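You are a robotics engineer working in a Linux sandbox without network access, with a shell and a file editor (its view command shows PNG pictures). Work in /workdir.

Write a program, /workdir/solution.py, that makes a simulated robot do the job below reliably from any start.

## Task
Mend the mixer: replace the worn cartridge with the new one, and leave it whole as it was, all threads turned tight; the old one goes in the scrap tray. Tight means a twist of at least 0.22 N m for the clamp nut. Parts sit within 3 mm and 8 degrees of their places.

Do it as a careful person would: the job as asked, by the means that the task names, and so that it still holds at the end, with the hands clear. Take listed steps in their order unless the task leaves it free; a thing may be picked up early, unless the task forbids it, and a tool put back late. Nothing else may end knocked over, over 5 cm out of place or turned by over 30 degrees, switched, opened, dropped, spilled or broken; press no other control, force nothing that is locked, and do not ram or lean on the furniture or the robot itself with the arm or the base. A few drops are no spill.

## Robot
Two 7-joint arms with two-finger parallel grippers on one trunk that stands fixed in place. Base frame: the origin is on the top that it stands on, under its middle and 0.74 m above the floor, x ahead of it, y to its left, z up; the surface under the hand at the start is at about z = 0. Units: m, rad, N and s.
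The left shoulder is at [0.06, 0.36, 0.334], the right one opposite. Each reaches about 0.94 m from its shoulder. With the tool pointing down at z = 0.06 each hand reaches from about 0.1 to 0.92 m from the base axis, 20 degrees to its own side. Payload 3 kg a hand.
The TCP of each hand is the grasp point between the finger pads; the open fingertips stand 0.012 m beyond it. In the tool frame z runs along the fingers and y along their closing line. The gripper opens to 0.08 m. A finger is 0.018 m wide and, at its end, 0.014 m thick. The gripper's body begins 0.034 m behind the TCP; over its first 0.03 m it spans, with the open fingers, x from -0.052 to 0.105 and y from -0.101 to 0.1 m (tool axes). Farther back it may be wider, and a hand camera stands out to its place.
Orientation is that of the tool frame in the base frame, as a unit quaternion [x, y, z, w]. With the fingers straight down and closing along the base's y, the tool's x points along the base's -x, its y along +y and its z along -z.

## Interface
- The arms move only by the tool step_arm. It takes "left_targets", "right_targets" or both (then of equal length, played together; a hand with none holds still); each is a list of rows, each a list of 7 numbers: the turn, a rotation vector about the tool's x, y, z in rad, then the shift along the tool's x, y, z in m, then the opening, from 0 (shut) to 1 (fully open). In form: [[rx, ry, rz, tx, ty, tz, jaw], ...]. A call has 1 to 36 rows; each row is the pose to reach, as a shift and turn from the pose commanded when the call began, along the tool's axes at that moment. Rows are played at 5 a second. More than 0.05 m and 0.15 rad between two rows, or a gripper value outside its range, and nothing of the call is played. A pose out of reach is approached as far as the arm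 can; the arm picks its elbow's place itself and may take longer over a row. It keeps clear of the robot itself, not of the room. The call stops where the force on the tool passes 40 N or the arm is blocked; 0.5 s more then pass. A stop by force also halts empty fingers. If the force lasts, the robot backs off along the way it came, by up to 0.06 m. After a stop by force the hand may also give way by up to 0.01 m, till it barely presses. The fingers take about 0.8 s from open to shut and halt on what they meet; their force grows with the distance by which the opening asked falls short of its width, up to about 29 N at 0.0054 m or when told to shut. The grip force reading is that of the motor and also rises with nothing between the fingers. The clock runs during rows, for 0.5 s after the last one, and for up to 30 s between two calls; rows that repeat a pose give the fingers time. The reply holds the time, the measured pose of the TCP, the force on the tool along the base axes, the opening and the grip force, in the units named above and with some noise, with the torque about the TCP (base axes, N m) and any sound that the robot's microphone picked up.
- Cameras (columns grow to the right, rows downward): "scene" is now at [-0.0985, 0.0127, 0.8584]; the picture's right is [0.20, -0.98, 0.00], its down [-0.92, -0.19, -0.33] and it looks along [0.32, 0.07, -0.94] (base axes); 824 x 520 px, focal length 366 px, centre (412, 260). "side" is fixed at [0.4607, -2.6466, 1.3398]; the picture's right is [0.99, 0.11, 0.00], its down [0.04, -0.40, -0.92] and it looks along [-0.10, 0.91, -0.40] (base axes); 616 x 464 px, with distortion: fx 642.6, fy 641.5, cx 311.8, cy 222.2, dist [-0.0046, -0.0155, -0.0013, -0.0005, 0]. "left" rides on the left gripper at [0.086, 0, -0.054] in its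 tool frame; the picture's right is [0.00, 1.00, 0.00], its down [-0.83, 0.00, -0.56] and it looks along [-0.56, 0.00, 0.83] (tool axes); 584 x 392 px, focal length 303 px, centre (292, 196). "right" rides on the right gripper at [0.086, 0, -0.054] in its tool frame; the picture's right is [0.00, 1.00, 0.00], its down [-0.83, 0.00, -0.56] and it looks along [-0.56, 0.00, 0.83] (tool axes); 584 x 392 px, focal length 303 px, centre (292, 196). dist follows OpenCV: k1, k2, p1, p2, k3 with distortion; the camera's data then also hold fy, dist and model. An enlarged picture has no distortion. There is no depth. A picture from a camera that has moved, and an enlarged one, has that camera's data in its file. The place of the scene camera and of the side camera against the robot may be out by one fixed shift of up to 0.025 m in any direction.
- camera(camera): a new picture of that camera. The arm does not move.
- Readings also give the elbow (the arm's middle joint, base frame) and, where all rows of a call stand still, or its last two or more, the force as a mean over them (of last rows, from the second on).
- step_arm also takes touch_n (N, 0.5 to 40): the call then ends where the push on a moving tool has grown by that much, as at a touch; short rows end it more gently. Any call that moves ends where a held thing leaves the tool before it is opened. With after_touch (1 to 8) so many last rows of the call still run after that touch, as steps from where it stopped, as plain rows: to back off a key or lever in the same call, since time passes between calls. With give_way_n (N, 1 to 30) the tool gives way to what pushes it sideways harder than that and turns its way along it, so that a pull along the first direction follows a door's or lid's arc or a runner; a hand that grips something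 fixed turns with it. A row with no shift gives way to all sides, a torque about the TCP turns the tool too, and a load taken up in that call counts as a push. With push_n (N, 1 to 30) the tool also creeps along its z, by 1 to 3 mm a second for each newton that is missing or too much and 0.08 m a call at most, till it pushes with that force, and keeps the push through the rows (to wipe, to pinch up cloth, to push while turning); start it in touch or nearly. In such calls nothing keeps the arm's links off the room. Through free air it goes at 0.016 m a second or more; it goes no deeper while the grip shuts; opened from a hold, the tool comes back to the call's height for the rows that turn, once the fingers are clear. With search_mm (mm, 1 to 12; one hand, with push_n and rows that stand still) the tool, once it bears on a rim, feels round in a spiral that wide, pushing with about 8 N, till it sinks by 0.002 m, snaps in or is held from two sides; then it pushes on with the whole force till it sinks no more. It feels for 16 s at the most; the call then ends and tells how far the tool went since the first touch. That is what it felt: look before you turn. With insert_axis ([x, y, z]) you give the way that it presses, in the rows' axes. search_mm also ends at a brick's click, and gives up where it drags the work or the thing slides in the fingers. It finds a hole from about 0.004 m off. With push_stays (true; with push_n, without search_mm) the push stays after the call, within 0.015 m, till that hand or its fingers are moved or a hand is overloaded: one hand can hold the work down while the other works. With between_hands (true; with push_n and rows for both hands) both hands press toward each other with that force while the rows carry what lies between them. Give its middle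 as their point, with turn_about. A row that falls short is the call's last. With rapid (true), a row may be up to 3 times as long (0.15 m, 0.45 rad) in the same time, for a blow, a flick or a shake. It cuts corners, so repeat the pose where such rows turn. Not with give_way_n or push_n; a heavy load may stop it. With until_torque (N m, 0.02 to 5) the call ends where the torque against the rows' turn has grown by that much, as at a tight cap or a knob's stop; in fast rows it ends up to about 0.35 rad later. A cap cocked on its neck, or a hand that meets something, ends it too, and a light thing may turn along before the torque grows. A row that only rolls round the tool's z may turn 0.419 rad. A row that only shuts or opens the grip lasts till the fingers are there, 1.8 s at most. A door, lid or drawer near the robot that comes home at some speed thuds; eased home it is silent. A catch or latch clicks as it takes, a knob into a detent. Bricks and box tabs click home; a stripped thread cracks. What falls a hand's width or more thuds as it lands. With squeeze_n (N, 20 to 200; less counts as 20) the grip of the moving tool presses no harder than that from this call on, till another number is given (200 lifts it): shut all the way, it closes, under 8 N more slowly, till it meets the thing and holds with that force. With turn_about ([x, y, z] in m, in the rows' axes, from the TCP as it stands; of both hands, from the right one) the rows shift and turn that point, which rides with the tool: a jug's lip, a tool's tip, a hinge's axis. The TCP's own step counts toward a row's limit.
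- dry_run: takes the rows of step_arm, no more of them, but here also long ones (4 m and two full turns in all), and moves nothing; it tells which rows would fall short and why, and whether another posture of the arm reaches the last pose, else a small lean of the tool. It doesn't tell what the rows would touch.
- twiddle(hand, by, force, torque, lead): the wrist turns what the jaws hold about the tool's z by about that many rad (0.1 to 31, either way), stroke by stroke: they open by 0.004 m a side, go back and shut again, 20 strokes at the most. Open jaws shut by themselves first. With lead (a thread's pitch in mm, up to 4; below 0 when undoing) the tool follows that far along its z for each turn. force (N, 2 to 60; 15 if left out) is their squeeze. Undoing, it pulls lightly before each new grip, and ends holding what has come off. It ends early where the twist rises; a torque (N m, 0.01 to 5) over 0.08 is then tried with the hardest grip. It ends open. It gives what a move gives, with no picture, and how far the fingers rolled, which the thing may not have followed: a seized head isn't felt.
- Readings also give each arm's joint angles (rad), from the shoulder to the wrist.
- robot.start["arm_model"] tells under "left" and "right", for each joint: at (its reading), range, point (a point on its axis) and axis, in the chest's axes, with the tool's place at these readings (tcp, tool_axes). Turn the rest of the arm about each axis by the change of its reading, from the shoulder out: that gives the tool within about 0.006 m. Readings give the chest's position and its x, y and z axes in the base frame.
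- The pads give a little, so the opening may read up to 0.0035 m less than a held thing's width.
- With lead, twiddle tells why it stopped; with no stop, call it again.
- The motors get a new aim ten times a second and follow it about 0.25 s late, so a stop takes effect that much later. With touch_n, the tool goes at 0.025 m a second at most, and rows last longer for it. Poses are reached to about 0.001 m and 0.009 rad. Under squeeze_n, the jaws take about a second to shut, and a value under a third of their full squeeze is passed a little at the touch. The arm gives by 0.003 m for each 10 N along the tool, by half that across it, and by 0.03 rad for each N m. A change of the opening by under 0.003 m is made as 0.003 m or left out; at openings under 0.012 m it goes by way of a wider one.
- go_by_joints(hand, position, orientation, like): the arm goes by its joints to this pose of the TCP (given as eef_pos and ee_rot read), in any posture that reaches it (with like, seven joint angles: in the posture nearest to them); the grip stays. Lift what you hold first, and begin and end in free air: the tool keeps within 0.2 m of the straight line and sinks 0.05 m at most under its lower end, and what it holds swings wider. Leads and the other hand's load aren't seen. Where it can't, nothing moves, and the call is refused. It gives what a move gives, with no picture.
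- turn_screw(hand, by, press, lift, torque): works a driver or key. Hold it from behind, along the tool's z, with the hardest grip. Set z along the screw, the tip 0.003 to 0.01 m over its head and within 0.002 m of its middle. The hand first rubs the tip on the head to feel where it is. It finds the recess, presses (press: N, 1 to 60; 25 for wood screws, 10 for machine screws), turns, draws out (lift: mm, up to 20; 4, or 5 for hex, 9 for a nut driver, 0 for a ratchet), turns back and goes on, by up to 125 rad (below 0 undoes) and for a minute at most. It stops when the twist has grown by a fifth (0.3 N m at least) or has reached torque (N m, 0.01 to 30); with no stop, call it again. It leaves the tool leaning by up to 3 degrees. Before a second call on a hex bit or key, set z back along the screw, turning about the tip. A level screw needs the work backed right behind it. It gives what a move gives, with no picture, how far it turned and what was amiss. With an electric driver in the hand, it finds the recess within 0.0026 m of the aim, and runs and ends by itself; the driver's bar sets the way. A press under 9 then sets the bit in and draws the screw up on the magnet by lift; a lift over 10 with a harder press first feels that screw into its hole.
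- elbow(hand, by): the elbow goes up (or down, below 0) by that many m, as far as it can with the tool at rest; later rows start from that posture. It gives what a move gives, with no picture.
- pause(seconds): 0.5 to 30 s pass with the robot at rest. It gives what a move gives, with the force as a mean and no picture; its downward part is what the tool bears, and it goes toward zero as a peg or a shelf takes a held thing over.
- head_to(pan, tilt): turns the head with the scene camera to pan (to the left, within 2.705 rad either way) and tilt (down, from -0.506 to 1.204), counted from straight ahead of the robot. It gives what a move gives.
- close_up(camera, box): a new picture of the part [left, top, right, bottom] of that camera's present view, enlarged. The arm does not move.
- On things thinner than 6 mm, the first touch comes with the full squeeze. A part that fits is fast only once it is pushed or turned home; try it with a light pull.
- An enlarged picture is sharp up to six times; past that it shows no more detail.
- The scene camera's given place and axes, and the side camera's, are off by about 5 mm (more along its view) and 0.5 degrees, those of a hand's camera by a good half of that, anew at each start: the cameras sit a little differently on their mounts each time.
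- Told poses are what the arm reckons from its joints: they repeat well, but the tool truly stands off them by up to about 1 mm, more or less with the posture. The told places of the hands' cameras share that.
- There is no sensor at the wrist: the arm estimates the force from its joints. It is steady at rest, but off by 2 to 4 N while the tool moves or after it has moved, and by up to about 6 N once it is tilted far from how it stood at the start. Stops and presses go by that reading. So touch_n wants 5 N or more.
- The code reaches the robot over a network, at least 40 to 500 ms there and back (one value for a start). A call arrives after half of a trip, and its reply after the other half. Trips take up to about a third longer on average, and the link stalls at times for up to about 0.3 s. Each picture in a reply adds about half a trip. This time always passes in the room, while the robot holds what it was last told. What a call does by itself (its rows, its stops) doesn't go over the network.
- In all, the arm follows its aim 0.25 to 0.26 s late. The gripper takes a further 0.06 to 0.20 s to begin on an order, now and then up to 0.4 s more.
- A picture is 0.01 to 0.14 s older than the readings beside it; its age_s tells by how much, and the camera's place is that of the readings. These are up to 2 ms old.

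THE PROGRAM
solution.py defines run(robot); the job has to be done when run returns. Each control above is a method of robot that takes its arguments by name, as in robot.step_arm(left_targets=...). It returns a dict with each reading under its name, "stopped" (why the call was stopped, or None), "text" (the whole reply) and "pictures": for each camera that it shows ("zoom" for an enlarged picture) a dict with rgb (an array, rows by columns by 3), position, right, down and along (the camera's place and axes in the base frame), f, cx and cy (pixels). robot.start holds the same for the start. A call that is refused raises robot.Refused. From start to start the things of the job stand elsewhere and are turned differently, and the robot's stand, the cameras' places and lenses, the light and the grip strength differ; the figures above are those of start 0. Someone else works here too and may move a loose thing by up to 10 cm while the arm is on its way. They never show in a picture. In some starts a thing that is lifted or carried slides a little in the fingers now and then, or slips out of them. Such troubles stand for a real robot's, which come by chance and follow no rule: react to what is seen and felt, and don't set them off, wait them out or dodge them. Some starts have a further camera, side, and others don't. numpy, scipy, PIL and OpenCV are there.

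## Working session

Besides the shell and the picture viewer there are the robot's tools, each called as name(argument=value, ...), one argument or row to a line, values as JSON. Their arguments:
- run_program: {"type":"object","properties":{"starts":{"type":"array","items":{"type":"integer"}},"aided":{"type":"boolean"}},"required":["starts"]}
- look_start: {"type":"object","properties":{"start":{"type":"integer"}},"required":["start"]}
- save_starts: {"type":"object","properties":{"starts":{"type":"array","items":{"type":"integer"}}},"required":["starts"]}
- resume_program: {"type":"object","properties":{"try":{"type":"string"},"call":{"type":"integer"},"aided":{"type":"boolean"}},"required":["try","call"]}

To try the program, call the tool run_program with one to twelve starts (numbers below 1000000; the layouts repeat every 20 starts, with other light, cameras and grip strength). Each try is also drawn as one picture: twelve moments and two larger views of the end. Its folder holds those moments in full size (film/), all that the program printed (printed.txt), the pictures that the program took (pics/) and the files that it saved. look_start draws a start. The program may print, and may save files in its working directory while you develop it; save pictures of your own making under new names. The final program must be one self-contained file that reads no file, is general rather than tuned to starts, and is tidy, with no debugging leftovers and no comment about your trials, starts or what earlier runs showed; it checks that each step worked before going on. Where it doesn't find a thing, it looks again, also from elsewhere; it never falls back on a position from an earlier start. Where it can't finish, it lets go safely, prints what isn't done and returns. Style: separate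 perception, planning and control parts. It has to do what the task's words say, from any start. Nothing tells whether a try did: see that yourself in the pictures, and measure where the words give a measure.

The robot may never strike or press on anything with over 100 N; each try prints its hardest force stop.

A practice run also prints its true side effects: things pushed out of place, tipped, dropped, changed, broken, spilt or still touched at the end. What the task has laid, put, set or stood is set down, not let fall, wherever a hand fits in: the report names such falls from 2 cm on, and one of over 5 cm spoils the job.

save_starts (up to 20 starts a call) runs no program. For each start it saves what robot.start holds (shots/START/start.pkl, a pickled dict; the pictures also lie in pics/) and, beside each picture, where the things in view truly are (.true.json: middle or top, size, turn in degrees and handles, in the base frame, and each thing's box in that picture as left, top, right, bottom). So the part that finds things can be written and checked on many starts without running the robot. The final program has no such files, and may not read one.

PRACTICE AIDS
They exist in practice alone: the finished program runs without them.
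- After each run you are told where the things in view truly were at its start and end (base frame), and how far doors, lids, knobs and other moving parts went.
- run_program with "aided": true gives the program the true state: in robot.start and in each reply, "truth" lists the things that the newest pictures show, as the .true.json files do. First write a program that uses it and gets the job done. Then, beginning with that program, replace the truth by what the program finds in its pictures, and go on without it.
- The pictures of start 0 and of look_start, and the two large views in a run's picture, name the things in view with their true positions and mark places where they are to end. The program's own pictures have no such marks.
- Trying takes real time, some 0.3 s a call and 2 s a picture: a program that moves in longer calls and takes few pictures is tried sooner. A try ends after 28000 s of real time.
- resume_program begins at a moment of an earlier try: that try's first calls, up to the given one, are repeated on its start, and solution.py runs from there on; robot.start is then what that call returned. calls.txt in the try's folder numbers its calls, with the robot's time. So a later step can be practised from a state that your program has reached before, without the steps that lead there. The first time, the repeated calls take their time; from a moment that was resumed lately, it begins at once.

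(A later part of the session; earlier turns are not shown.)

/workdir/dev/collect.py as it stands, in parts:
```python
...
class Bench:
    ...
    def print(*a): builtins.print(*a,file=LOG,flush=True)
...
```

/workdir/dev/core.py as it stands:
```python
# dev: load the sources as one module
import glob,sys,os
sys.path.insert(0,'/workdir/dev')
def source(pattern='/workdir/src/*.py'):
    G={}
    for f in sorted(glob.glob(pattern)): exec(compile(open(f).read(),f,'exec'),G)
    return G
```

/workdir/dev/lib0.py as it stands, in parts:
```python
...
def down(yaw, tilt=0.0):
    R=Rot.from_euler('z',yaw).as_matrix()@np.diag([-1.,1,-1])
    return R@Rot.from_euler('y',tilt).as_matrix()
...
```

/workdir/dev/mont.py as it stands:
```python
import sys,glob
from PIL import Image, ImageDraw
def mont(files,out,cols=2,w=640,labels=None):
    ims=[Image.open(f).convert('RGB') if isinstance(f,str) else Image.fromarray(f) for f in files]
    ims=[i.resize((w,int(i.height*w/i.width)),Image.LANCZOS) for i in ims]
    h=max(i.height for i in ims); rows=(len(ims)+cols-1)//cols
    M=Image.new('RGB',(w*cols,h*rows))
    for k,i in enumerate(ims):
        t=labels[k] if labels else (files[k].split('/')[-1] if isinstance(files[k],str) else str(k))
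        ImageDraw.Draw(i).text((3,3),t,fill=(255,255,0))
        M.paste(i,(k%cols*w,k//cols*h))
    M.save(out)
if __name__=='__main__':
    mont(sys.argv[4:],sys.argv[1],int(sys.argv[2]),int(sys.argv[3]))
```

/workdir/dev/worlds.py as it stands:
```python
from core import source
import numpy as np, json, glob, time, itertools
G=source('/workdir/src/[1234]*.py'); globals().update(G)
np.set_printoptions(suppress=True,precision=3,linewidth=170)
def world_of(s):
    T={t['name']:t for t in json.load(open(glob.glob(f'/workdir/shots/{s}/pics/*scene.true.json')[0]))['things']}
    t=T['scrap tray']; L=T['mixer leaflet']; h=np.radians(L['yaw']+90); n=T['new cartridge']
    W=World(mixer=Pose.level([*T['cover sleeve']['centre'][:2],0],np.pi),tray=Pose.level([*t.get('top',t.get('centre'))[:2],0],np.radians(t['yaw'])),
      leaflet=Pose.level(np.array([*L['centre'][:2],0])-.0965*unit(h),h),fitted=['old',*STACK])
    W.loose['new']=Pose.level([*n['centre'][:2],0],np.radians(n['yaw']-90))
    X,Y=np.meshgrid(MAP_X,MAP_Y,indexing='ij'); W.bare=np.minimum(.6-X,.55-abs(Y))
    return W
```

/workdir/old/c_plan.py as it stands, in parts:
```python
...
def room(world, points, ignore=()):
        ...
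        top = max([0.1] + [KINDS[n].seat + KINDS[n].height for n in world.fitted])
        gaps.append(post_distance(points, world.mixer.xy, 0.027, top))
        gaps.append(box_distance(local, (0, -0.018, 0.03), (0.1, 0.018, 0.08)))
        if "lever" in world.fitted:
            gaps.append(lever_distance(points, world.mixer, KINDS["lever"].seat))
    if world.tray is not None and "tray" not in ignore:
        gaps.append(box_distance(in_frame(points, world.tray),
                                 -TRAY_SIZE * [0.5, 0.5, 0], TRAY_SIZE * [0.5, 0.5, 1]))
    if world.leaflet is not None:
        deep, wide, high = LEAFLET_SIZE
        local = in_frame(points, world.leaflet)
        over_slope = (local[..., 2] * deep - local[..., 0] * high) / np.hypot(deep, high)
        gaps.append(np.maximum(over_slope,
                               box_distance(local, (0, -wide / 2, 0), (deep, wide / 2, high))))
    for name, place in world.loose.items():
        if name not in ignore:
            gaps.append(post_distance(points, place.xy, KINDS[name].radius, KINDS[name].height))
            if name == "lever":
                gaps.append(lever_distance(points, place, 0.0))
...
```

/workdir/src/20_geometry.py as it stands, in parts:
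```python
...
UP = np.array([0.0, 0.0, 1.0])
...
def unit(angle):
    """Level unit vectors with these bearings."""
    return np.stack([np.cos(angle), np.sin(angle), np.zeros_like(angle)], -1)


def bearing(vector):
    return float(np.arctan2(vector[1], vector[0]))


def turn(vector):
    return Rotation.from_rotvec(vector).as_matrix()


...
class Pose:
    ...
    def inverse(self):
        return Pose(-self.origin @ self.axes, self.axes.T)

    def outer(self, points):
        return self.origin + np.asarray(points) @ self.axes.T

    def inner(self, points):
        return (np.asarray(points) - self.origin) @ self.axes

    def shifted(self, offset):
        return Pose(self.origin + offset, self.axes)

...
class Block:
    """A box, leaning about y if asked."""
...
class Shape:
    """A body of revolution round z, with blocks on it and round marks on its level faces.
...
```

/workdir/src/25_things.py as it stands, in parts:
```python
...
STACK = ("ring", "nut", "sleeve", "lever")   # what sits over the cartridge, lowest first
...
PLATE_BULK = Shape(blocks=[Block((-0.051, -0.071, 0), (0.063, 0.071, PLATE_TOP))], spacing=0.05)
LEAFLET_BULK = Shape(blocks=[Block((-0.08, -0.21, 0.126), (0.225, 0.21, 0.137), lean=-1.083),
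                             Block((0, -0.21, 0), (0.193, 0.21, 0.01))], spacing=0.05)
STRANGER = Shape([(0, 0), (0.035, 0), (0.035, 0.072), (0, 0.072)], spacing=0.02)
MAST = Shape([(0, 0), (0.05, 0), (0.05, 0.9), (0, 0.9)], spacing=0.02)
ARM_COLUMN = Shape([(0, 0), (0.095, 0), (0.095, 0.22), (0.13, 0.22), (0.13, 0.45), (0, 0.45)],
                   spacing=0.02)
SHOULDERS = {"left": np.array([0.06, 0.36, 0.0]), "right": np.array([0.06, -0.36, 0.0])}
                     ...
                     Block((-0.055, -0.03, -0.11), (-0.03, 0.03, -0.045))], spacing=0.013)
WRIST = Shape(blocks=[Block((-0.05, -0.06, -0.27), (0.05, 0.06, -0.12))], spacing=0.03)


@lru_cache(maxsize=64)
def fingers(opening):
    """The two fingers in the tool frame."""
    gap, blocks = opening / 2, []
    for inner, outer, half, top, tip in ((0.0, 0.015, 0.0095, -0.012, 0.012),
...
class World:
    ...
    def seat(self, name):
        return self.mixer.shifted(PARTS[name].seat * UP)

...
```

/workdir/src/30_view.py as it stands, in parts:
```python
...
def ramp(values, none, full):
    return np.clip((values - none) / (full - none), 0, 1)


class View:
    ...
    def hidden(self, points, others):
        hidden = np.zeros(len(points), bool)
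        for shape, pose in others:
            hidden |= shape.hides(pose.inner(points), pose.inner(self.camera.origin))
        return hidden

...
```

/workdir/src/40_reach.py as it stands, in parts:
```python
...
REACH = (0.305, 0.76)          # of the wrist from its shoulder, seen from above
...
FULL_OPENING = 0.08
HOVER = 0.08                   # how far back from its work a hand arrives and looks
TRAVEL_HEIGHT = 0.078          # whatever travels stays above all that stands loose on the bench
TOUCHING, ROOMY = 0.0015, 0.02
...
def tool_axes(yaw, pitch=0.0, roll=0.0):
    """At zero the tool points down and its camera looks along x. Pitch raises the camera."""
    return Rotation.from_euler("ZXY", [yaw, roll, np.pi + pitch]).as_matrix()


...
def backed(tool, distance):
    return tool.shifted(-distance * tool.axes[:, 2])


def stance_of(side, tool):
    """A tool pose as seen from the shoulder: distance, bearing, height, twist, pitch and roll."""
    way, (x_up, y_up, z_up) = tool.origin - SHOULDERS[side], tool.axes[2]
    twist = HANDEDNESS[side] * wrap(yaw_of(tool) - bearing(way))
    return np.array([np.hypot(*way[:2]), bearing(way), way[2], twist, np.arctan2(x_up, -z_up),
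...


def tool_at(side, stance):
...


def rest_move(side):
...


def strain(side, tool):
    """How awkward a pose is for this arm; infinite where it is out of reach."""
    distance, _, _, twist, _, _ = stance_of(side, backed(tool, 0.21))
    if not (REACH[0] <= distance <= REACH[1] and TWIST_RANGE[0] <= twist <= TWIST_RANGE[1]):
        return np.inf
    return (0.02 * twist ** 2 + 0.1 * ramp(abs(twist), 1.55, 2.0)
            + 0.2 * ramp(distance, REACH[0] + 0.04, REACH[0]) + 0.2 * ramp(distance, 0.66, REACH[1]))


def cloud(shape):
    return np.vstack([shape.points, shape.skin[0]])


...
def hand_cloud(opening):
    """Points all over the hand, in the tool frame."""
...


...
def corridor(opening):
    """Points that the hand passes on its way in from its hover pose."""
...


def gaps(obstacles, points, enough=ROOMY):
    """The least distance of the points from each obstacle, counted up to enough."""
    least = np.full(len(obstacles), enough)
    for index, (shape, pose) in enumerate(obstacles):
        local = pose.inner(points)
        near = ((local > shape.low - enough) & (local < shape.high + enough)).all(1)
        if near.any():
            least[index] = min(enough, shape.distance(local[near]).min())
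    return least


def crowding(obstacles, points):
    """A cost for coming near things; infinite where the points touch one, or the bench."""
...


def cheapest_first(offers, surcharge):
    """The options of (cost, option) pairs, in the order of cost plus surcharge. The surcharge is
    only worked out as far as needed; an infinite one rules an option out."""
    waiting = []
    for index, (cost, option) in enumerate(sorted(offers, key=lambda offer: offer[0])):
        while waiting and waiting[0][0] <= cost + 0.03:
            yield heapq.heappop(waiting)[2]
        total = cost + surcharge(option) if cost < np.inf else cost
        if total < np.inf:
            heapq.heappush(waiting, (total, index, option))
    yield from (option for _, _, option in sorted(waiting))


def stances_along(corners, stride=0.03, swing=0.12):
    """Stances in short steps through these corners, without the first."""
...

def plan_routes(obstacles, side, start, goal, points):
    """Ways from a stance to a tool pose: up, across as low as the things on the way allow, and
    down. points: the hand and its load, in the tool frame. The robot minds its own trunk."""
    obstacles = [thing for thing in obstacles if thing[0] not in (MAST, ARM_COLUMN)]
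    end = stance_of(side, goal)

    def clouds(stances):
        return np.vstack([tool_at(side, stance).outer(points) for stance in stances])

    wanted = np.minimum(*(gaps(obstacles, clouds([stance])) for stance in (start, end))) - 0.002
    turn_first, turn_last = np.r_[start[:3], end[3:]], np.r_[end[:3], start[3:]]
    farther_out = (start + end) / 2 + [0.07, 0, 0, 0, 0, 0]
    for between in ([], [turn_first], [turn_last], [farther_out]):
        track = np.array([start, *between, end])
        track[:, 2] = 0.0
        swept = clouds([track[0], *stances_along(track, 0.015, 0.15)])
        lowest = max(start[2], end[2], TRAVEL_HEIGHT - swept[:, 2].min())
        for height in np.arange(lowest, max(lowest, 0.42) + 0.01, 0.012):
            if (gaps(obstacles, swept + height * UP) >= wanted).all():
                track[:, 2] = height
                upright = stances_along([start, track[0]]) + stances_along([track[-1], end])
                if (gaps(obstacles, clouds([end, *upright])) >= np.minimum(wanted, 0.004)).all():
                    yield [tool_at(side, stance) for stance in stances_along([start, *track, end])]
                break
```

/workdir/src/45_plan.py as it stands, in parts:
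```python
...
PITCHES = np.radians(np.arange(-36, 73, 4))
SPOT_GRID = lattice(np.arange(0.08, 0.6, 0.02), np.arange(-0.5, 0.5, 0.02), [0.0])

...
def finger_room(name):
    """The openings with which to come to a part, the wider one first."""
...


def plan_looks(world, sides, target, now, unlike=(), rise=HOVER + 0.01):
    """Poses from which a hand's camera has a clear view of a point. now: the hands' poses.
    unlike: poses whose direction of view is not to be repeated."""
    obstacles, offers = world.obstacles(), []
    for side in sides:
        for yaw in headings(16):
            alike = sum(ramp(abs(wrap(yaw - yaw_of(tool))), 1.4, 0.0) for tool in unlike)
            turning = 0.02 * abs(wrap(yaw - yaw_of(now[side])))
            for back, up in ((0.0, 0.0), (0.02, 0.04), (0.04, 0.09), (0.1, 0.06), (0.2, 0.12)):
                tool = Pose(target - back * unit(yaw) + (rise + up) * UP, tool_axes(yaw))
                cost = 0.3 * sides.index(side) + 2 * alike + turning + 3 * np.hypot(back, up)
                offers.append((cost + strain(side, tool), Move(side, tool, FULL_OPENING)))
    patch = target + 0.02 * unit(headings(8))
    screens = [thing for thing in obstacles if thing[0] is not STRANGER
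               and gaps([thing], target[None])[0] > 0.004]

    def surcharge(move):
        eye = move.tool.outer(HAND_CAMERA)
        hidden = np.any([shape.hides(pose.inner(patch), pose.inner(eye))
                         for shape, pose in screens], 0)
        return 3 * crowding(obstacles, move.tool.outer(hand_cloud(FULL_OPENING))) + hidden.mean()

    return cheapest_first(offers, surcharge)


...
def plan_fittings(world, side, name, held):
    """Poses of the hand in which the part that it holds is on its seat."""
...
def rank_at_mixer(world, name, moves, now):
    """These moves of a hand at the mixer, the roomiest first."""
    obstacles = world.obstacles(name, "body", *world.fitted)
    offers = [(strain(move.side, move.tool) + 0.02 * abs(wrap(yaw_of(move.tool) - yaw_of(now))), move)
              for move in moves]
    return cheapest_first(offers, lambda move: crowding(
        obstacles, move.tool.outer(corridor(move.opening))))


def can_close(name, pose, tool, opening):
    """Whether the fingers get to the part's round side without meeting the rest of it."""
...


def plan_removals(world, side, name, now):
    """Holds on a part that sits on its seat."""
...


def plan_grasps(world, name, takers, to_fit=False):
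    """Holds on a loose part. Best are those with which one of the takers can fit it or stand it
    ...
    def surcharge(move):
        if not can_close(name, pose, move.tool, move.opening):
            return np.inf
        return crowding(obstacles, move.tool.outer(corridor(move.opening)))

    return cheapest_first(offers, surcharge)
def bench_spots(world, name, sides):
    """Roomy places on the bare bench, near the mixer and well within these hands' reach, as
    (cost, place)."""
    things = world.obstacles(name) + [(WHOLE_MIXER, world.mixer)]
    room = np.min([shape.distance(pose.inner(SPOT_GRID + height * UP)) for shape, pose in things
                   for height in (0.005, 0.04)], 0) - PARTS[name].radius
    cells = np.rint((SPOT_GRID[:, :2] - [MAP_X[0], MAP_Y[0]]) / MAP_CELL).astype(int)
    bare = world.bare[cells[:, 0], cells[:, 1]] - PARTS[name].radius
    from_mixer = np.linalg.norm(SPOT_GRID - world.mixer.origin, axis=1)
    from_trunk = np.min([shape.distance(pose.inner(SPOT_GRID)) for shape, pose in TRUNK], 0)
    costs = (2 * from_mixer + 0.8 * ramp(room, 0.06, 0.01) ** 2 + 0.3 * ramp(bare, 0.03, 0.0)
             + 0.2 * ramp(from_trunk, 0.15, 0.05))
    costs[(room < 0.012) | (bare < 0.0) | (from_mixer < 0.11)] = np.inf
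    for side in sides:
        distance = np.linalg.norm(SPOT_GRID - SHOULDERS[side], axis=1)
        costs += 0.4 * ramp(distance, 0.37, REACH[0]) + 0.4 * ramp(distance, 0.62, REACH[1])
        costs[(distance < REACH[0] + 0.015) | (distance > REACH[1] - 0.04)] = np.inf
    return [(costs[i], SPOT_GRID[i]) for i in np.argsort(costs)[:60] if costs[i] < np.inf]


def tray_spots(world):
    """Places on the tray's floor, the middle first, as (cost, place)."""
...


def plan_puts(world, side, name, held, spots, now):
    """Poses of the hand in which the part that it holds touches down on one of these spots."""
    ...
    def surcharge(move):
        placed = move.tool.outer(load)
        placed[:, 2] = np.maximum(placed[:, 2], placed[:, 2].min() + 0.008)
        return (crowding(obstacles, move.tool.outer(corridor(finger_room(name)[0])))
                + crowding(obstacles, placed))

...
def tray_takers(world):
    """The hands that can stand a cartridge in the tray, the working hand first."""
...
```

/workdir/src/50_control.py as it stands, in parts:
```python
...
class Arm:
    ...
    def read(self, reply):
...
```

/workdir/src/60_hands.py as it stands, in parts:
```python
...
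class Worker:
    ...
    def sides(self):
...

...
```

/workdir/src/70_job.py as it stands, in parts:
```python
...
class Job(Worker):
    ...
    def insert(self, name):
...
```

```bash
cd /workdir; ls runs/021_start1 | head; sed -n '355,366p' runs/021_start1/calls.txt | cut -c1-400; cat runs/021_start1/printed.txt | cut -c1-700; ls runs/021_start1/film; W=200 ./lg 021_start1 | awk '$1<196' | grep -v -E "is_bare|^   \(|find_in_hand|check_hold" | head -90
```

```text
calls.txt
film
film.png
log.txt
pics
printed.txt
solution.py
355 707.4 s step_arm
356 707.4 s close_up
357 714.1 s pause
358 716.5 s step_arm
359 716.6 s close_up
360 717.2 s dry_run
361 721.5 s step_arm
362 726.5 s step_arm
363 731.5 s step_arm
364 733.2 s step_arm
365 735.0 s step_arm
366 736.0 s step_arm
trying again: the right hand was stopped: stopped in row 9 (right hand): the arm was blocked (forearm on something outside); the commanded pose is now the measured one
trying again: the right arm fell short
trying again: the new cartridge is nowhere to be seen
trying again: the new cartridge is nowhere to be seen
trying again: a part slipped out of the right hand
trying again: no hand gets there
The mixer is whole again, and the worn cartridge is in the scrap tray.
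cpu 97 calls 468
00_0s.png
01_29s.png
02_57s.png
03_92s.png
04_118s.png
05_232s.png
06_293s.png
07_365s.png
08_453s.png
09_627s.png
10_775s.png
11_972s.png
## 021_start1
 8 19.4 = go right [197.9 107.1 210. ] twist,pitch,roll [29. -0. 0.]
 11 23.8 = go right [183. 97.9 210. ] twist,pitch,roll [-60. -0. 0.]
 15 30.4 = go right [183. 97.9 210. ] twist,pitch,roll [97. -0. 0.]
 16 30.4 = calibrate [1.5 1.8 2.5] [ 4.3 1.9 -1.5] mixer [182.8 100.3 0. ] 179.8 at[182.8 100.3 88. ] tilt 0 ERR[0.8 0.3 0. ] (true tilt 0)
 16 30.4 > survey
 20 39.2 = find_tray m0.52(0.52,0.94,1.00) [ 103.1 -131.4 0. ] true [0.101, -0.131, 0.004]
 21 39.2 = find_anywhere new m0.55 [175. -29. 0.] t1 | m0.17 [187. 109. 94.] t31 TRUE [0.174, -0.03, 0.036] 0
 21 39.2 > set_aside lever
 24 51.8 = go right [182.8 100.3 139. ] twist,pitch,roll [65. -0. 0.]
 30 62.0 . step_arm heard: pop [182.9 99.9 152.1] [0.2, 2.5, 0.1] 
 32 63.4 > put_on_bench
 34 67.0 = go right [259.6 240.1 15.9] twist,pitch,roll [57. 1. 0.]
 38 73.6 . step_arm {'touch_n': 7.0} TOUCH [259.9 240.4 15.5] [0.1, 0.8, 0.9] 
 41 77.0 = find_again lever m0.56(0.56,0.98,0.92) at[259.8 240. 0. ] tilt 0 ERR[ 1.1 -0.1 0. ] dh -1.2 (true tilt 0)
 41 77.0 > set_aside sleeve
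 43 80.3 = go right [182.8 100.3 106. ] twist,pitch,roll [25. -0. -0.]
 49 90.3 . step_arm heard: pop [182. 100. 119.4] [0.0, 1.2, -1.3] 
 51 92.3 > put_on_bench
 54 100.2 = go right [ 399.9 -199.8 17.7] twist,pitch,roll [-35. 0. 0.]
 58 107.0 . step_arm {'touch_n': 7.0} TOUCH [ 400.4 -199.6 17.7] [1.6, 1.5, 1.3] 
 61 110.4 = find_again sleeve m0.54(0.54,1.00,1.00) at[ 400.7 -200. 1. ] tilt 0 ERR[ 0.7 -1. 1. ] (true tilt 0)
 61 110.4 > set_aside nut
 64 117.8 = go right [182.8 100.3 106.5] twist,pitch,roll [15. -0. 0.]
 69 190.0 . twiddle fingers rolled: -16.93 [182.3 100.2 110. ] [-0.5, 1.4, -0.6] [-0.005, 0.705, 1.241, 2.4, -1.054, 0.792, -3.389]
 70 207.4 . twiddle it has come off its thread and is still held fingers rolled: -3.142 [182.1 100.4 115.4] [-0.1, 0.7, -1.4] [-0.021, 0.7, 1.26, 2.4, -1.04, 0.799, -3.398]
 71 208.9 . step_arm {'touch_n': 7.0} TOUCH [182.1 100.5 110.8] [-0.2, 0.9, -0.8] 
 72 210.1 > unwind
 74 218.8 . go_by_joints [181.6 100.9 330.4] [-0.4, 0.9, -0.7] [1.251, -0.208, 0.059, 2.307, 0.012, 1.042, -0.01]
 74 218.8 > pick_up nut
 76 221.9 = go right [182.8 100.3 110.5] twist,pitch,roll [-15. -0. 0.]
 77 221.9 = find_again nut m0.57(0.57,1.00,0.82) at[183.1 100.2 96.4] tilt 0 ERR[1.1 0.2 0.4] (true tilt 0)
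 85 234.0 > put_on_bench
 88 242.2 . step_arm stopped in row 9 (right hand): the arm was blocked (forearm on something outside); the commanded pose is now t [ 525.5 -198.3 104.2] [-1.4, 0.7, -1.9] 
 88 242.2 !! go the right hand was stopped: stopped in row 9 (right hand): the arm was blocked (forearm on something outside); the commanded pose is now the measured one
 88 242.2 > recover
 91 246.7 > put_on_bench
 93 249.2 = go right [ 519.2 -200.2 15.3] twist,pitch,roll [-26. 1. -0.]
 96 250.7 . step_arm {'touch_n': 12.0} stopped in row 3 (right hand): the arm was blocked (forearm on something outside); the commanded pose is now t [ 523.9 -198.8 93.5] [-0.3, 0.6, -0.8] 
 96 250.7 !! put_on_bench the right hand was stopped: stopped in row 3 (right hand): the arm was blocked (forearm on something outside); the commanded pose is now the measured one
 97 251.9 . step_arm {'touch_n': 7.0} stopped in row 3 (right hand): the arm was blocked (forearm on something outside); the commanded pose is now t [ 527.3 -195.8 93.3] [-1.6, 2.0, -1.6] 
 97 251.9 !! recover the right hand was stopped: stopped in row 3 (right hand): the arm was blocked (forearm on something outside); the commanded pose is now the measured one
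 97 251.9 > set_aside nut
 97 251.9 > hunt nut [182.8 100.3 107. ]
 100 259.3 = go right [182.8 100.3 240. ] twist,pitch,roll [30. -0. 0.]
 101 259.3 = find_anywhere nut m0.59 [304. 252. 24.] t91 | m0.39 [282. 322. 24.] t90 | m0.20 [178. 94. 100.] t13 TRUE [0.183, 0.099, 0.236] 0
 101 259.3 > inspect nut [312. 244.6 23.9]
 103 266.6 = go right [312. 244.6 106. ] twist,pitch,roll [45. -0. -0.]
 104 266.6 = examine nut 1 m0.06 at[324.9 266.2 23.6] tilt 89 ERR[ 12.9 22.2 -67.4] (true tilt 0)
 104 266.6 = inspect None
 104 266.6 > inspect nut [292.3 317.5 23.8]
 106 270.4 = go right [292.3 317.5 106. ] twist,pitch,roll [49. -0. -0.]
 107 270.4 = examine nut 1 m0.03 at[325. 332.2 23.8] tilt 90 ERR[ 33. 14.2 -66.2] (true tilt 0)
 107 270.4 = inspect None
 107 270.4 > survey
 108 270.4 . dry_run (row 5: the arm would meet the other arm; short by 0.014 m and 0.0 rad; another posture of the arm reaches the
 111 270.4 > unwind
 112 275.0 . step_arm right hand out of reach, approached as far as the arm can: row 8 (row 8: the arm would meet the other arm; short by 0.021 m and 0.0 rad) [292.8 318.9 284.7] [-1.0, 1.6, -1.2] 
 112 275.0 !! unwind the right arm fell short
 112 275.0 > recover
 114 277.9 . step_arm right hand out of reach, approached as far as the arm can: row 1 (row 1: the arm would meet the other arm; short by 0.011 m and 0.0 rad) [292.8 318.9 284.4] [-0.9, 1.5, -1.3] 
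 118 294.4 . step_arm {'touch_n': 7.0} TOUCH [293. 319.4 15.1] [-0.2, 1.7, 1.2] 
 120 298.0 > set_aside nut
 120 298.0 > inspect nut [294.2 319.4 10.9]
 122 299.3 = go right [294.2 319.4 106. ] twist,pitch,roll [48. -0. -0.]
 123 299.3 = examine nut 1 m0.58 at[293.2 318.7 0.3] tilt 0 ERR[ 0.2 -0.3 0.3] (true tilt 0)
 123 299.3 = inspect at[293.2 318.7 0.3] tilt 0 ERR[ 0.2 -0.3 0.3] (true tilt 0)
 123 299.3 > set_aside ring
 125 303.6 = go right [182.8 100.3 114.5] twist,pitch,roll [25. -0. -0.]
 133 315.4 > put_on_bench
 136 323.7 = go right [ 499.6 -200.3 15.2] twist,pitch,roll [-25. -1. -0.]
 140 330.5 . step_arm {'touch_n': 7.0} TOUCH [ 499.4 -200.7 14.7] [0.2, -0.1, -1.0] 
 143 333.9 = find_again ring m0.52(0.52,1.00,1.00) at[ 499.3 -200.8 0.2] tilt 0 ERR[0.3 0.2 0.2] (true tilt 0)
 143 333.9 > scrap
 143 333.9 > survey
 147 340.0 = find_tray m0.52(0.52,0.94,1.00) [ 103.3 -131.4 0. ] true [0.101, -0.131, 0.004]
 150 349.9 = go right [182.8 100.3 117. ] twist,pitch,roll [25. -0. -0.]
 158 361.0 > put_on_bench
 160 364.6 = go right [239.5 -19.8 49.2] twist,pitch,roll [62. 2. 0.]
 164 371.6 . step_arm {'touch_n': 7.0} TOUCH [239.6 -19.9 49.5] [-0.1, -0.5, -1.1] 
 167 374.9 = find_again old m0.65(0.65,0.84,1.00) at[239.5 -19.6 0. ] tilt 0 ERR[0.6 0.5 0. ] (true tilt 0)
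 167 374.9 > survey
 171 382.9 = find_tray m0.52(0.52,0.94,1.00) [ 103.1 -131.5 0. ] true [0.101, -0.131, 0.004]
 171 382.9 > pick_up old
 174 392.5 = go left [239.2 -19.7 49. ] twist,pitch,roll [24. -0. 0.]
 177 399.8 = go left [275.1 138.6 270. ] twist,pitch,roll [-112. -0. -0.]
 180 401.2 = go left [275.1 138.6 270. ] twist,pitch,roll [-112. -0. -0.]
 181 401.2 = calibrate [1.7 2.6 8.2] [ 6. 1.6 -1. ] mixer [182.8 100.3 0. ] 179.8 at[182.8 100.3 88. ] tilt 0 ERR[-217.2 299.3 88. ] (true tilt 0)
 184 409.3 = go left [239.2 -19.7 49. ] twist,pitch,roll [24. -0. 0.]
 185 409.3 = find_again old m0.57(0.57,0.81,1.00) at[241.2 -18. 0.5] tilt 0 ERR[2.3 2.2 0.5] (true tilt 0)
```

```bash
cd /workdir; python3 dev/mont.py /tmp/m.png 2 800 runs/021_start1/film/04_118s.png runs/021_start1/film/06_293s.png runs/021_start1/film/09_627s.png runs/021_start1/film/10_775s.png; ls runs/021_start1/pics | sed -n '1,400p' | grep png | tr '\n' ' ' | cut -c1-1500
```

```text
000_left.png 000_right.png 000_scene.png 000_side.png 006_zoom.png 011_zoom.png 015_zoom.png 020_zoom.png 025_zoom.png 026_zoom.png 041_zoom.png 045_zoom.png 046_zoom.png 052_zoom.png 065_zoom.png 070_zoom.png 071_zoom.png 078_zoom.png 098_zoom.png 107_zoom.png 114_zoom.png 117_zoom.png 118_zoom.png 124_zoom.png 128_zoom.png 131_zoom.png 149_zoom.png 160_zoom.png 164_zoom.png 165_zoom.png 171_zoom.png 175_zoom.png 187_zoom.png 190_zoom.png 191_zoom.png 197_zoom.png 201_zoom.png 209_zoom.png 212_zoom.png 217_zoom.png 224_zoom.png 227_zoom.png 228_zoom.png 234_zoom.png 237_zoom.png 240_zoom.png 244_zoom.png 248_zoom.png 251_zoom.png 254_zoom.png 262_zoom.png 266_zoom.png 267_zoom.png 272_zoom.png 275_zoom.png 278_zoom.png 281_zoom.png 284_zoom.png 287_zoom.png 293_zoom.png 296_zoom.png 299_zoom.png 303_zoom.png 308_zoom.png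 309_zoom.png 313_zoom.png 316_zoom.png 319_zoom.png 323_zoom.png 326_zoom.png 329_zoom.png 334_zoom.png 337_zoom.png 340_zoom.png 345_zoom.png 348_zoom.png 355_zoom.png 358_zoom.png 366_zoom.png 370_zoom.png 377_zoom.png 384_zoom.png 387_zoom.png 391_zoom.png 398_zoom.png 401_zoom.png 413_zoom.png 416_zoom.png 423_zoom.png 426_zoom.png 433_zoom.png 436_zoom.png 444_zoom.png 447_zoom.png 463_zoom.png 467_zoom.png 475_zoom.png 479_zoom.png 487_zoom.png 490_zoom.png 497_zoom.png 500_zoom.png 511_zoom.png 515_zoom.png 
```

View /tmp/m.png

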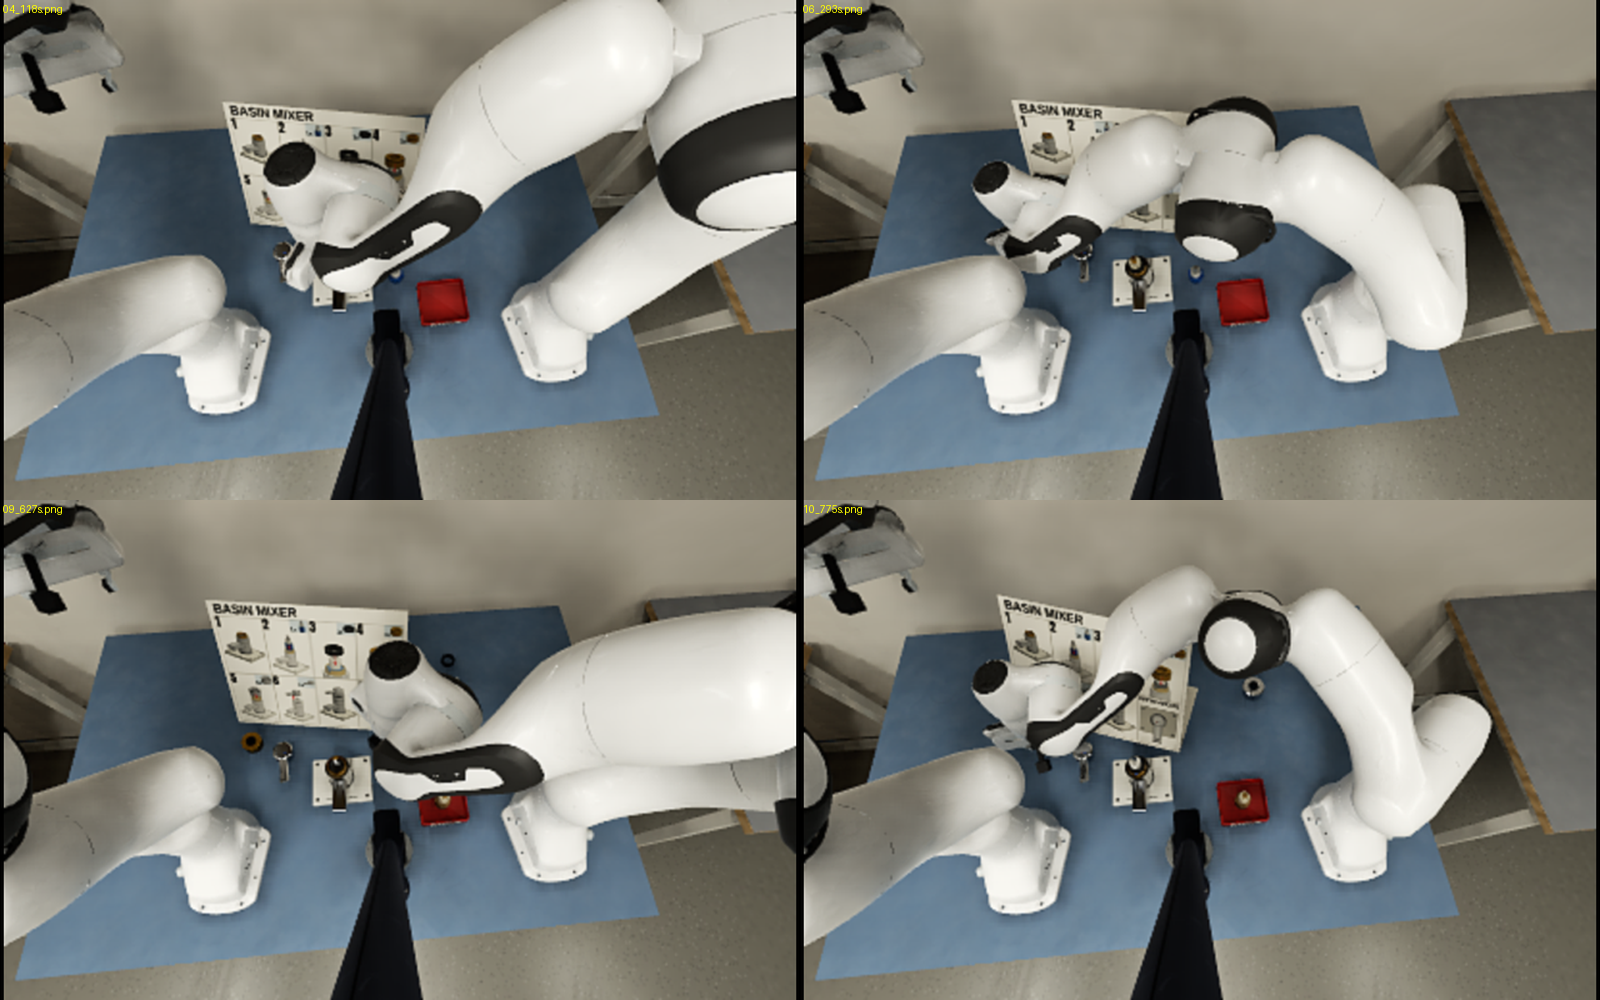

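```bash
cd /workdir
python3 - <<'P'
import re
def sub(f,a,b,c=1):
    s=open(f).read(); assert s.count(a)>=1,(f,a); assert c!=1 or s.count(a)==1,(f,a,s.count(a)); open(f,'w').write(s.replace(a,b))
sub('src/25_things.py','''WRIST = Shape(blocks=[Block((-0.05, -0.06, -0.27), (0.05, 0.06, -0.12))], spacing=0.03)
''','''WRIST = Shape(blocks=[Block((-0.05, -0.06, -0.27), (0.05, 0.06, -0.12))], spacing=0.03)

# The forearm, from the wrist's hinge: x toward the elbow, y along the hinge
HINGE_BACK, HINGE_OFFSET = 0.207, 0.088
FOREARM = Shape(blocks=[Block((-0.065, -0.14, -0.065), (0.12, 0.14, 0.065)),
                        Block((0.12, -0.11, -0.075), (0.3, 0.11, 0.075))], spacing=0.03)
''')
sub('src/40_reach.py','stance_of(side, backed(tool, 0.21))','stance_of(side, backed(tool, HINGE_BACK))')
sub('src/40_reach.py','''def gaps(obstacles, points, enough=ROOMY):''','''def with_forearm(side, tool, points):
    """These points of the tool frame as they stand, together with points all over the forearm."""
    pivot, along = backed(tool, HINGE_BACK).origin, tool.axes[:, 2]
    home = SHOULDERS[side] - pivot
    slope = np.interp(np.hypot(*home[:2]), REACH, (1.1, 0.45))
    to_elbow = np.cos(slope) * unit(bearing(home)) + np.sin(slope) * UP
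    level = np.cross(to_elbow, UP)
    hinge = np.cross(along, to_elbow) + 1e-6 * level
    hinge *= np.sign(hinge @ level) / np.linalg.norm(hinge)
    forearm = Pose(pivot + HINGE_OFFSET * np.cross(hinge, along),
                   np.column_stack([to_elbow, hinge, np.cross(to_elbow, hinge)]))
    return np.vstack([tool.outer(points), forearm.outer(FOREARM.points)])


def gaps(obstacles, points, enough=ROOMY):''')
P
python3 - <<'P'
import sys; sys.path.insert(0,'/workdir/dev')
from worlds import *
print(len(FOREARM.points),len(cloud(FOREARM)),len(hand_cloud(.08)))
for s in range(20):
    W=world_of(s); print(s,W.mixer.origin[:2],'leaf',W.leaflet.origin[:2],round(np.degrees(W.leaflet.heading)),'tray',W.tray.origin[:2],'new',W.loose['new'].origin[:2])
P
```

```text
148 242 636
0 [0.282 0.   ] leaf [ 0.455 -0.064] -1 tray [ 0.168 -0.143] new [0.147 0.134]
1 [0.182 0.1  ] leaf [0.311 0.122] -11 tray [ 0.101 -0.131] new [ 0.174 -0.03 ]
2 [0.282 0.1  ] leaf [0.493 0.045] 2 tray [ 0.156 -0.042] new [0.385 0.057]
3 [0.232 0.05 ] leaf [0.478 0.117] 6 tray [ 0.336 -0.133] new [0.276 0.172]
4 [0.282 0.1  ] leaf [ 0.543 -0.012] 4 tray [ 0.25  -0.165] new [0.364 0.132]
5 [0.282 0.1  ] leaf [0.515 0.144] 13 tray [ 0.283 -0.2  ] new [0.123 0.049]
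6 [0.282 0.1  ] leaf [0.506 0.094] 3 tray [ 0.252 -0.094] new [0.135 0.122]
7 [0.182 0.   ] leaf [ 0.409 -0.001] 6 tray [ 0.159 -0.24 ] new [0.217 0.182]
8 [0.282 0.   ] leaf [0.418 0.003] -20 tray [ 0.166 -0.141] new [0.276 0.157]
9 [0.282 0.   ] leaf [0.399 0.109] -3 tray [ 0.239 -0.231] new [0.157 0.158]
10 [0.282 0.15 ] leaf [0.469 0.135] 4 tray [ 0.35  -0.005] new [0.406 0.185]
11 [0.282 0.1  ] leaf [0.425 0.19 ] -10 tray [ 0.238 -0.115] new [0.291 0.263]
12 [0.282 0.1  ] leaf [0.432 0.064] -10 tray [ 0.192 -0.117] new [0.152 0.129]
13 [0.282 0.15 ] leaf [0.459 0.239] -11 tray [ 0.337 -0.115] new [0.333 0.294]
14 [0.282 0.15 ] leaf [0.532 0.006] 3 tray [ 0.304 -0.017] new [0.262 0.3  ]
15 [0.232 0.15 ] leaf [0.483 0.209] -4 tray [ 0.128 -0.104] new [0.312 0.018]
16 [0.282 0.   ] leaf [ 0.519 -0.009] 10 tray [ 0.385 -0.144] new [ 0.075 -0.075]
17 [0.282 0.15 ] leaf [0.415 0.016] 8 tray [ 0.218 -0.137] new [0.348 0.272]
18 [0.282 0.1  ] leaf [0.426 0.139] 12 tray [ 0.28  -0.114] new [0.107 0.105]
19 [0.282 0.   ] leaf [0.465 0.001] 13 tray [ 0.336 -0.218] new [ 0.156 -0.129]
```

```bash
cd /workdir; cat > dev/ed.py <<'P'
def sub(f,a,b,n=1):
    f='/workdir/'+f; s=open(f).read(); assert s.count(a)==n,(f,a,s.count(a)); open(f,'w').write(s.replace(a,b))
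def cut(f,start,end,new):
    f='/workdir/'+f; s=open(f).read(); assert s.count(start)==1,(f,start,s.count(start)); i=s.index(start); j=s.index(end,i+1) if end else len(s); open(f,'w').write(s[:i]+new+s[j:])
P
python3 - <<'P'
import sys; sys.path.insert(0,'dev')
from ed import *
sub('src/25_things.py','(0.3, 0.11, 0.075))], spacing=0.03)','(0.3, 0.11, 0.075))], spacing=0.018)')
sub('src/25_things.py','Block((-0.08, -0.21, 0.126), (0.225, 0.21, 0.137), lean=-1.083),\n                             Block((0, -0.21, 0), (0.193, 0.21, 0.01))]',
 'Block((-0.058, -0.22, 0.089), (0.247, 0.22, 0.15), lean=-1.083),\n                             Block((0.14, -0.22, 0), (0.2, 0.22, 0.24)),\n                             Block((0, -0.22, 0), (0.2, 0.22, 0.01))]')
f='src/40_reach.py'
sub(f,'forearm.outer(FOREARM.points)','forearm.outer(cloud(FOREARM))')
sub(f,'def cloud(shape):\n','@lru_cache(maxsize=64)\ndef cloud(shape):\n')
cut(f,'def plan_routes(',None,'''def plan_routes(obstacles, side, start, goal, points):
    """Ways from a stance to a tool pose: up, across as low as the things on the way allow, and
    down. points: the hand and its load, in the tool frame. The robot minds its own trunk."""
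    obstacles = [thing for thing in obstacles if thing[0] not in (MAST, ARM_COLUMN)]
    end = stance_of(side, goal)
    lower, higher = sorted([start[2], end[2]])

    def clouds(stances):
        return np.vstack([with_forearm(side, tool_at(side, stance), points) for stance in stances])

    def raise_clear(track):
        """Lift a level track until the way is free. Gives how far that is over both its ends."""
        swept = clouds([track[0], *stances_along(track, 0.02, 0.15)])
        for rise in np.arange(max(0.0, TRAVEL_HEIGHT - swept[:, 2].min()), 0.3, 0.012):
            if (gaps(obstacles, swept + rise * UP) >= wanted).all():
                track[:, 2] += rise
                upright = stances_along([start, track[0]]) + stances_along([track[-1], end])
                free = (gaps(obstacles, clouds([end, *upright])) >= np.minimum(wanted, 0.004)).all()
                return max(0.0, track[0, 2] - higher) if free and track[0, 2] < 0.45 else np.inf
        return np.inf

    wanted = np.minimum(*(gaps(obstacles, clouds([stance])) for stance in (start, end))) - 0.002
    turn_first, turn_last = np.r_[start[:3], end[3:]], np.r_[end[:3], start[3:]]
    farther, nearer = ((start + end) / 2 + [out, 0, 0, 0, 0, 0] for out in (0.07, -0.08))
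    nearer[0] = max(nearer[0], REACH[0] + 0.01)
    offers = []
    for cost, height in [(0.0, higher)] + [(0.2, lower)] * int(higher > lower + 0.05):
        for rank, between in enumerate(([], [turn_first], [turn_last], [nearer], [farther])):
            track = np.array([start, *between, end])
            track[:, 2] = height
            offers.append((cost + 0.03 * rank, track))
    for track in cheapest_first(offers, raise_clear):
        yield [tool_at(side, stance) for stance in stances_along([start, *track, end])]
''')
sub(f,'''def cheapest_first(''','''def crowding_of(obstacles, move):
    """The cost of a move for what the arm comes near on its way in."""
    return crowding(obstacles, with_forearm(move.side, move.tool, corridor(move.opening)))


def cheapest_first(''')
f='src/45_plan.py'
sub(f,'''            for back, up in ((0.0, 0.0), (0.02, 0.04), (0.04, 0.09), (0.1, 0.06), (0.2, 0.12)):
                tool = Pose(target - back * unit(yaw) + (rise + up) * UP, tool_axes(yaw))
                cost = 0.3 * sides.index(side) + 2 * alike + turning + 3 * np.hypot(back, up)
''','''            for offset in LOOK_OFFSETS:
                tool = Pose(target + turn(yaw * UP) @ offset + rise * UP, tool_axes(yaw))
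                cost = 0.3 * sides.index(side) + 2 * alike + turning + 3 * np.linalg.norm(offset)
''')
sub(f,'''SPOT_GRID = ''','''LOOK_OFFSETS = np.array([(0, 0, 0), (-0.02, 0, 0.04), (-0.04, 0, 0.09), (-0.1, 0, 0.06), (-0.2, 0, 0.12),
                         (0, 0.05, 0.03), (0, -0.05, 0.03), (0, 0.11, 0.08), (0, -0.11, 0.08)])
SPOT_GRID = ''')
sub(f,'''        return 3 * crowding(obstacles, move.tool.outer(hand_cloud(FULL_OPENING))) + hidden.mean()''',
'''        arm = with_forearm(move.side, move.tool, hand_cloud(FULL_OPENING))
        return 3 * crowding(obstacles, arm) + hidden.mean()''')
sub(f,'''    return cheapest_first(offers, lambda move: crowding(
        obstacles, move.tool.outer(corridor(move.opening))))''','''    return cheapest_first(offers, partial(crowding_of, obstacles))''')
sub(f,'''        if not can_close(name, pose, move.tool, move.opening):
            return np.inf
        return crowding(obstacles, move.tool.outer(corridor(move.opening)))
''','''        closes = can_close(name, pose, move.tool, move.opening)
        return crowding_of(obstacles, move) if closes else np.inf
''')
sub(f,'''        return (crowding(obstacles, move.tool.outer(corridor(finger_room(name)[0])))
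                + crowding(obstacles, placed))''','''        return (crowding_of(obstacles, replace(move, opening=finger_room(name)[0]))
                + crowding(obstacles, placed))''')
sub(f,'''    costs[(room < 0.012)''','''    if world.leaflet is not None:
        costs += 0.6 * ramp(world.leaflet.inner(SPOT_GRID)[:, 0], -0.02, 0.08)
    costs[(room < 0.012)''')
P
cat > dev/t_plan.py <<'P'
from worlds import *
import sys
def route(W,a,b,pts):
    r=next(plan_routes(W.obstacles(),'right',stance_of('right',a),b,pts),None)
    return -1 if r is None else round(100*max(t.origin[2] for t in r))
for s in [int(a) for a in sys.argv[1:]] or range(20):
    W=world_of(s); t0=time.time(); out=[]; now=rest_move('right').tool
    for n in (*STACK[::-1],'old'):
        m=next(plan_removals(W,'right',n,now)); held=m.tool.inverse()@W.seat(n); W.fitted.remove(n)
        tk=tray_takers(W) if n=='old' else ['right']
        p=next(plan_puts(W,'right',n,held,tray_spots(W) if n=='old' and 'right' in tk else bench_spots(W,n,{'right',tk[0]}),m.tool))
        h=route(W,m.tool.shifted(.06*UP),backed(p.tool,HOVER),hand_cloud(.06)); c=crowding_of(W.obstacles(),p)
        W.loose[n]=p.tool@held; now=p.tool
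        out.append(f"{n[0]}{(W.loose[n].origin[:2]*100).round().astype(int)}h{h}c{c*100:.0f}")
    t1=time.time(); W.loose['old']=W.tray.shifted(.004*UP)
    for n in ('new',*STACK):
        g=next(plan_grasps(W,n,['right'],True)); held=g.tool.inverse()@W.loose[n]
        out.append(f"{g.side[0]}{len(plan_fittings(W,g.side,n,held))}/{crowding_of(W.obstacles(n),g):.2f}")
        del W.loose[n]; W.fitted.append(n)
    print(s,*out,[x[0] for x in tk],f'{t1-t0:.1f} {time.time()-t1:.1f}s')
P
cd dev; python3 t_plan.py
```

```text
Traceback (most recent call last):
  File "/workdir/dev/t_plan.py", line 11, in <module>
    p=next(plan_puts(W,'right',n,held,tray_spots(W) if n=='old' and 'right' in tk else bench_spots(W,n,{'right',tk[0]}),m.tool))
                                                                                                                ~~^^^
IndexError: list index out of range
```

```bash
cd /workdir; python3 - <<'P'
import sys; sys.path.insert(0,'dev')
from ed import *
f='src/40_reach.py'
sub(f,'''def with_forearm(side, tool, points):
    """These points of the tool frame as they stand, together with points all over the forearm."""''','''def forearm_cloud(side, tool):
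    """Points all over the forearm, as it stands with the elbow up."""''')
sub(f,'return np.vstack([tool.outer(points), forearm.outer(cloud(FOREARM))])','return forearm.outer(cloud(FOREARM))')
cut(f,'def crowding_of(','def cheapest_first(','''def but_trunk(obstacles):
    return [thing for thing in obstacles if thing[0] not in (MAST, ARM_COLUMN)]


def crowding_of(obstacles, move, hand=corridor):
    """The cost of a move for what the hand and the forearm come near."""
    return (crowding(obstacles, move.tool.outer(hand(move.opening)))
            + crowding(but_trunk(obstacles), forearm_cloud(move.side, move.tool)))


''')
sub(f,'''    obstacles = [thing for thing in obstacles if thing[0] not in (MAST, ARM_COLUMN)]
    end = stance_of(side, goal)
''','''    obstacles, end = but_trunk(obstacles), stance_of(side, goal)
''')
sub(f,'''        return np.vstack([with_forearm(side, tool_at(side, stance), points) for stance in stances])
''','''        tools = [tool_at(side, stance) for stance in stances]
        return np.vstack([tool.outer(points) for tool in tools]
                         + [forearm_cloud(side, tool) for tool in tools])
''')
sub('src/45_plan.py','''        arm = with_forearm(move.side, move.tool, hand_cloud(FULL_OPENING))
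        return 3 * crowding(obstacles, arm) + hidden.mean()''','''        return 3 * crowding_of(obstacles, move, hand_cloud) + hidden.mean()''')
P
cd dev; python3 t_plan.py
```

```text
0 l[28 16]h20c0 s[ 36 -14]h18c0 n[38 14]h17c0 r[40 -4]h17c0 o[40  4]h18c6 r1/0.01 r22/0.02 r22/0.00 r22/0.00 r1/0.00 ['l'] 1.7 1.0s
1 l[26 24]h20c3 s[24 -2]h18c6 n[28 32]h17c19 r[ 38 -20]h31c0 o[12 -2]h18c3 r1/0.05 r22/0.00 r22/0.14 r22/0.06 r1/0.03 ['l'] 7.2 1.1s
2 l[32 -6]h20c0 s[40 16]h17c4 n[28 24]h17c0 r[12 14]h17c0 o[16 -4]h18c0 r1/0.00 r22/0.01 r22/0.01 r22/0.01 r1/0.00 ['r', 'l'] 1.5 1.1s
3 l[36  2]h20c1 s[38 14]h17c1 n[18 20]h17c0 r[10 12]h17c1 o[ 34 -13]h18c0 r1/0.00 r22/0.01 r22/0.03 r22/0.00 r1/0.01 ['r', 'l'] 1.5 1.0s
4 l[42  4]h20c0 s[34 -6]h18c0 n[28 24]h17c0 r[12 14]h17c0 o[ 24 -17]h18c0 r1/0.02 r22/0.01 r22/0.01 r22/0.00 r1/0.00 ['r', 'l'] 1.3 1.0s
5 l[42  4]h20c0 s[30 -6]h18c0 n[42 14]h17c0 r[28 24]h17c0 o[ 28 -20]h18c0 r1/0.07 r22/0.01 r22/0.00 r22/0.00 r1/0.00 ['r', 'l'] 1.4 1.0s
6 l[42  4]h20c0 s[42 14]h17c0 n[40 -6]h18c0 r[28 24]h17c0 o[25 -9]h18c0 r1/0.01 r22/0.01 r22/0.00 r22/0.01 r1/0.00 ['r', 'l'] 1.4 1.0s
7 l[32 -4]h20c0 s[32  6]h17c0 n[14 14]h17c0 r[30 16]h17c0 o[ 34 -14]h18c0 r1/0.00 r22/0.02 r22/0.00 r22/0.01 r1/0.00 ['l'] 2.4 1.0s
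8 l[38 14]h20c1 s[18 14]h18c2 n[32 24]h17c0 r[ 8 14]h17c0 o[38  6]h18c0 r1/0.04 r22/0.02 r22/0.00 r22/0.02 r1/0.00 ['l'] 2.1 1.0s
9 l[30 16]h20c0 s[12  8]h18c2 n[ 38 -18]h18c0 r[24 24]h17c5 o[ 32 -12]h18c2 r1/0.19 r22/0.01 r22/0.01 r22/0.02 r1/0.00 ['l'] 1.8 1.0s
10 l[20  0]h20c0 s[10 14]h17c4 n[40 10]h18c3 r[14  6]h17c2 o[35  0]h18c0 r1/0.00 r22/0.05 r22/0.00 r22/0.04 r1/0.00 ['r', 'l'] 1.6 1.0s
11 l[14  2]h20c0 s[12 16]h18c1 n[32 -4]h17c0 r[36 22]h17c0 o[ 24 -12]h18c0 r1/0.00 r22/0.00 r22/0.02 r22/0.01 r1/0.00 ['r', 'l'] 1.8 0.9s
12 l[32 -4]h20c1 s[28 24]h17c1 n[14  2]h17c0 r[38 22]h17c0 o[ 19 -12]h18c0 r1/0.02 r22/0.00 r22/0.01 r22/0.00 r1/0.02 ['r', 'l'] 1.4 1.0s
13 l[24  0]h20c0 s[10 14]h17c4 n[32  2]h18c0 r[16  6]h17c0 o[ 34 -12]h18c0 r1/0.00 r22/0.00 r22/0.00 r22/0.04 r1/0.00 ['r', 'l'] 1.4 1.0s
14 l[42 10]h20c1 s[10 14]h17c4 n[16  2]h17c0 r[40 20]h17c1 o[30 -2]h18c0 r1/0.01 r22/0.01 r22/0.00 r22/0.04 r1/0.01 ['r', 'l'] 1.5 1.0s
15 l[36 12]h20c0 s[22  0]h17c0 n[36 22]h17c0 r[40  2]h17c0 o[ 12 -11]h18c7 r1/0.00 r22/0.00 r22/0.00 r22/0.00 r1/0.00 ['r', 'l'] 1.4 1.1s
16 l[42  6]h20c0 s[28 16]h17c0 n[16 14]h18c3 r[38 16]h17c0 o[ 38 -14]h18c0 r0/0.00 r22/0.00 r22/0.03 r22/0.00 r1/0.00 ['r', 'l'] 1.5 1.5s
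17 l[30  0]h20c0 s[10 14]h17c4 n[14  4]h17c0 r[ 34 -10]h17c0 o[ 21 -14]h18c0 r1/0.01 r22/0.00 r22/0.00 r22/0.04 r1/0.00 ['r', 'l'] 1.4 1.0s
18 l[38 -2]h20c0 s[28 24]h17c1 n[14  0]h17c3 r[ 40 -14]h17c0 o[ 28 -11]h18c0 r1/0.02 r22/0.00 r22/0.02 r22/0.00 r1/0.00 ['r', 'l'] 1.7 1.0s
19 l[28 16]h20c0 s[40 -4]h17c0 n[14  8]h18c2 r[36 14]h17c0 o[ 34 -22]h18c0 r0/0.00 r22/0.01 r22/0.02 r22/0.00 r1/0.00 ['r', 'l'] 1.5 1.0s
```

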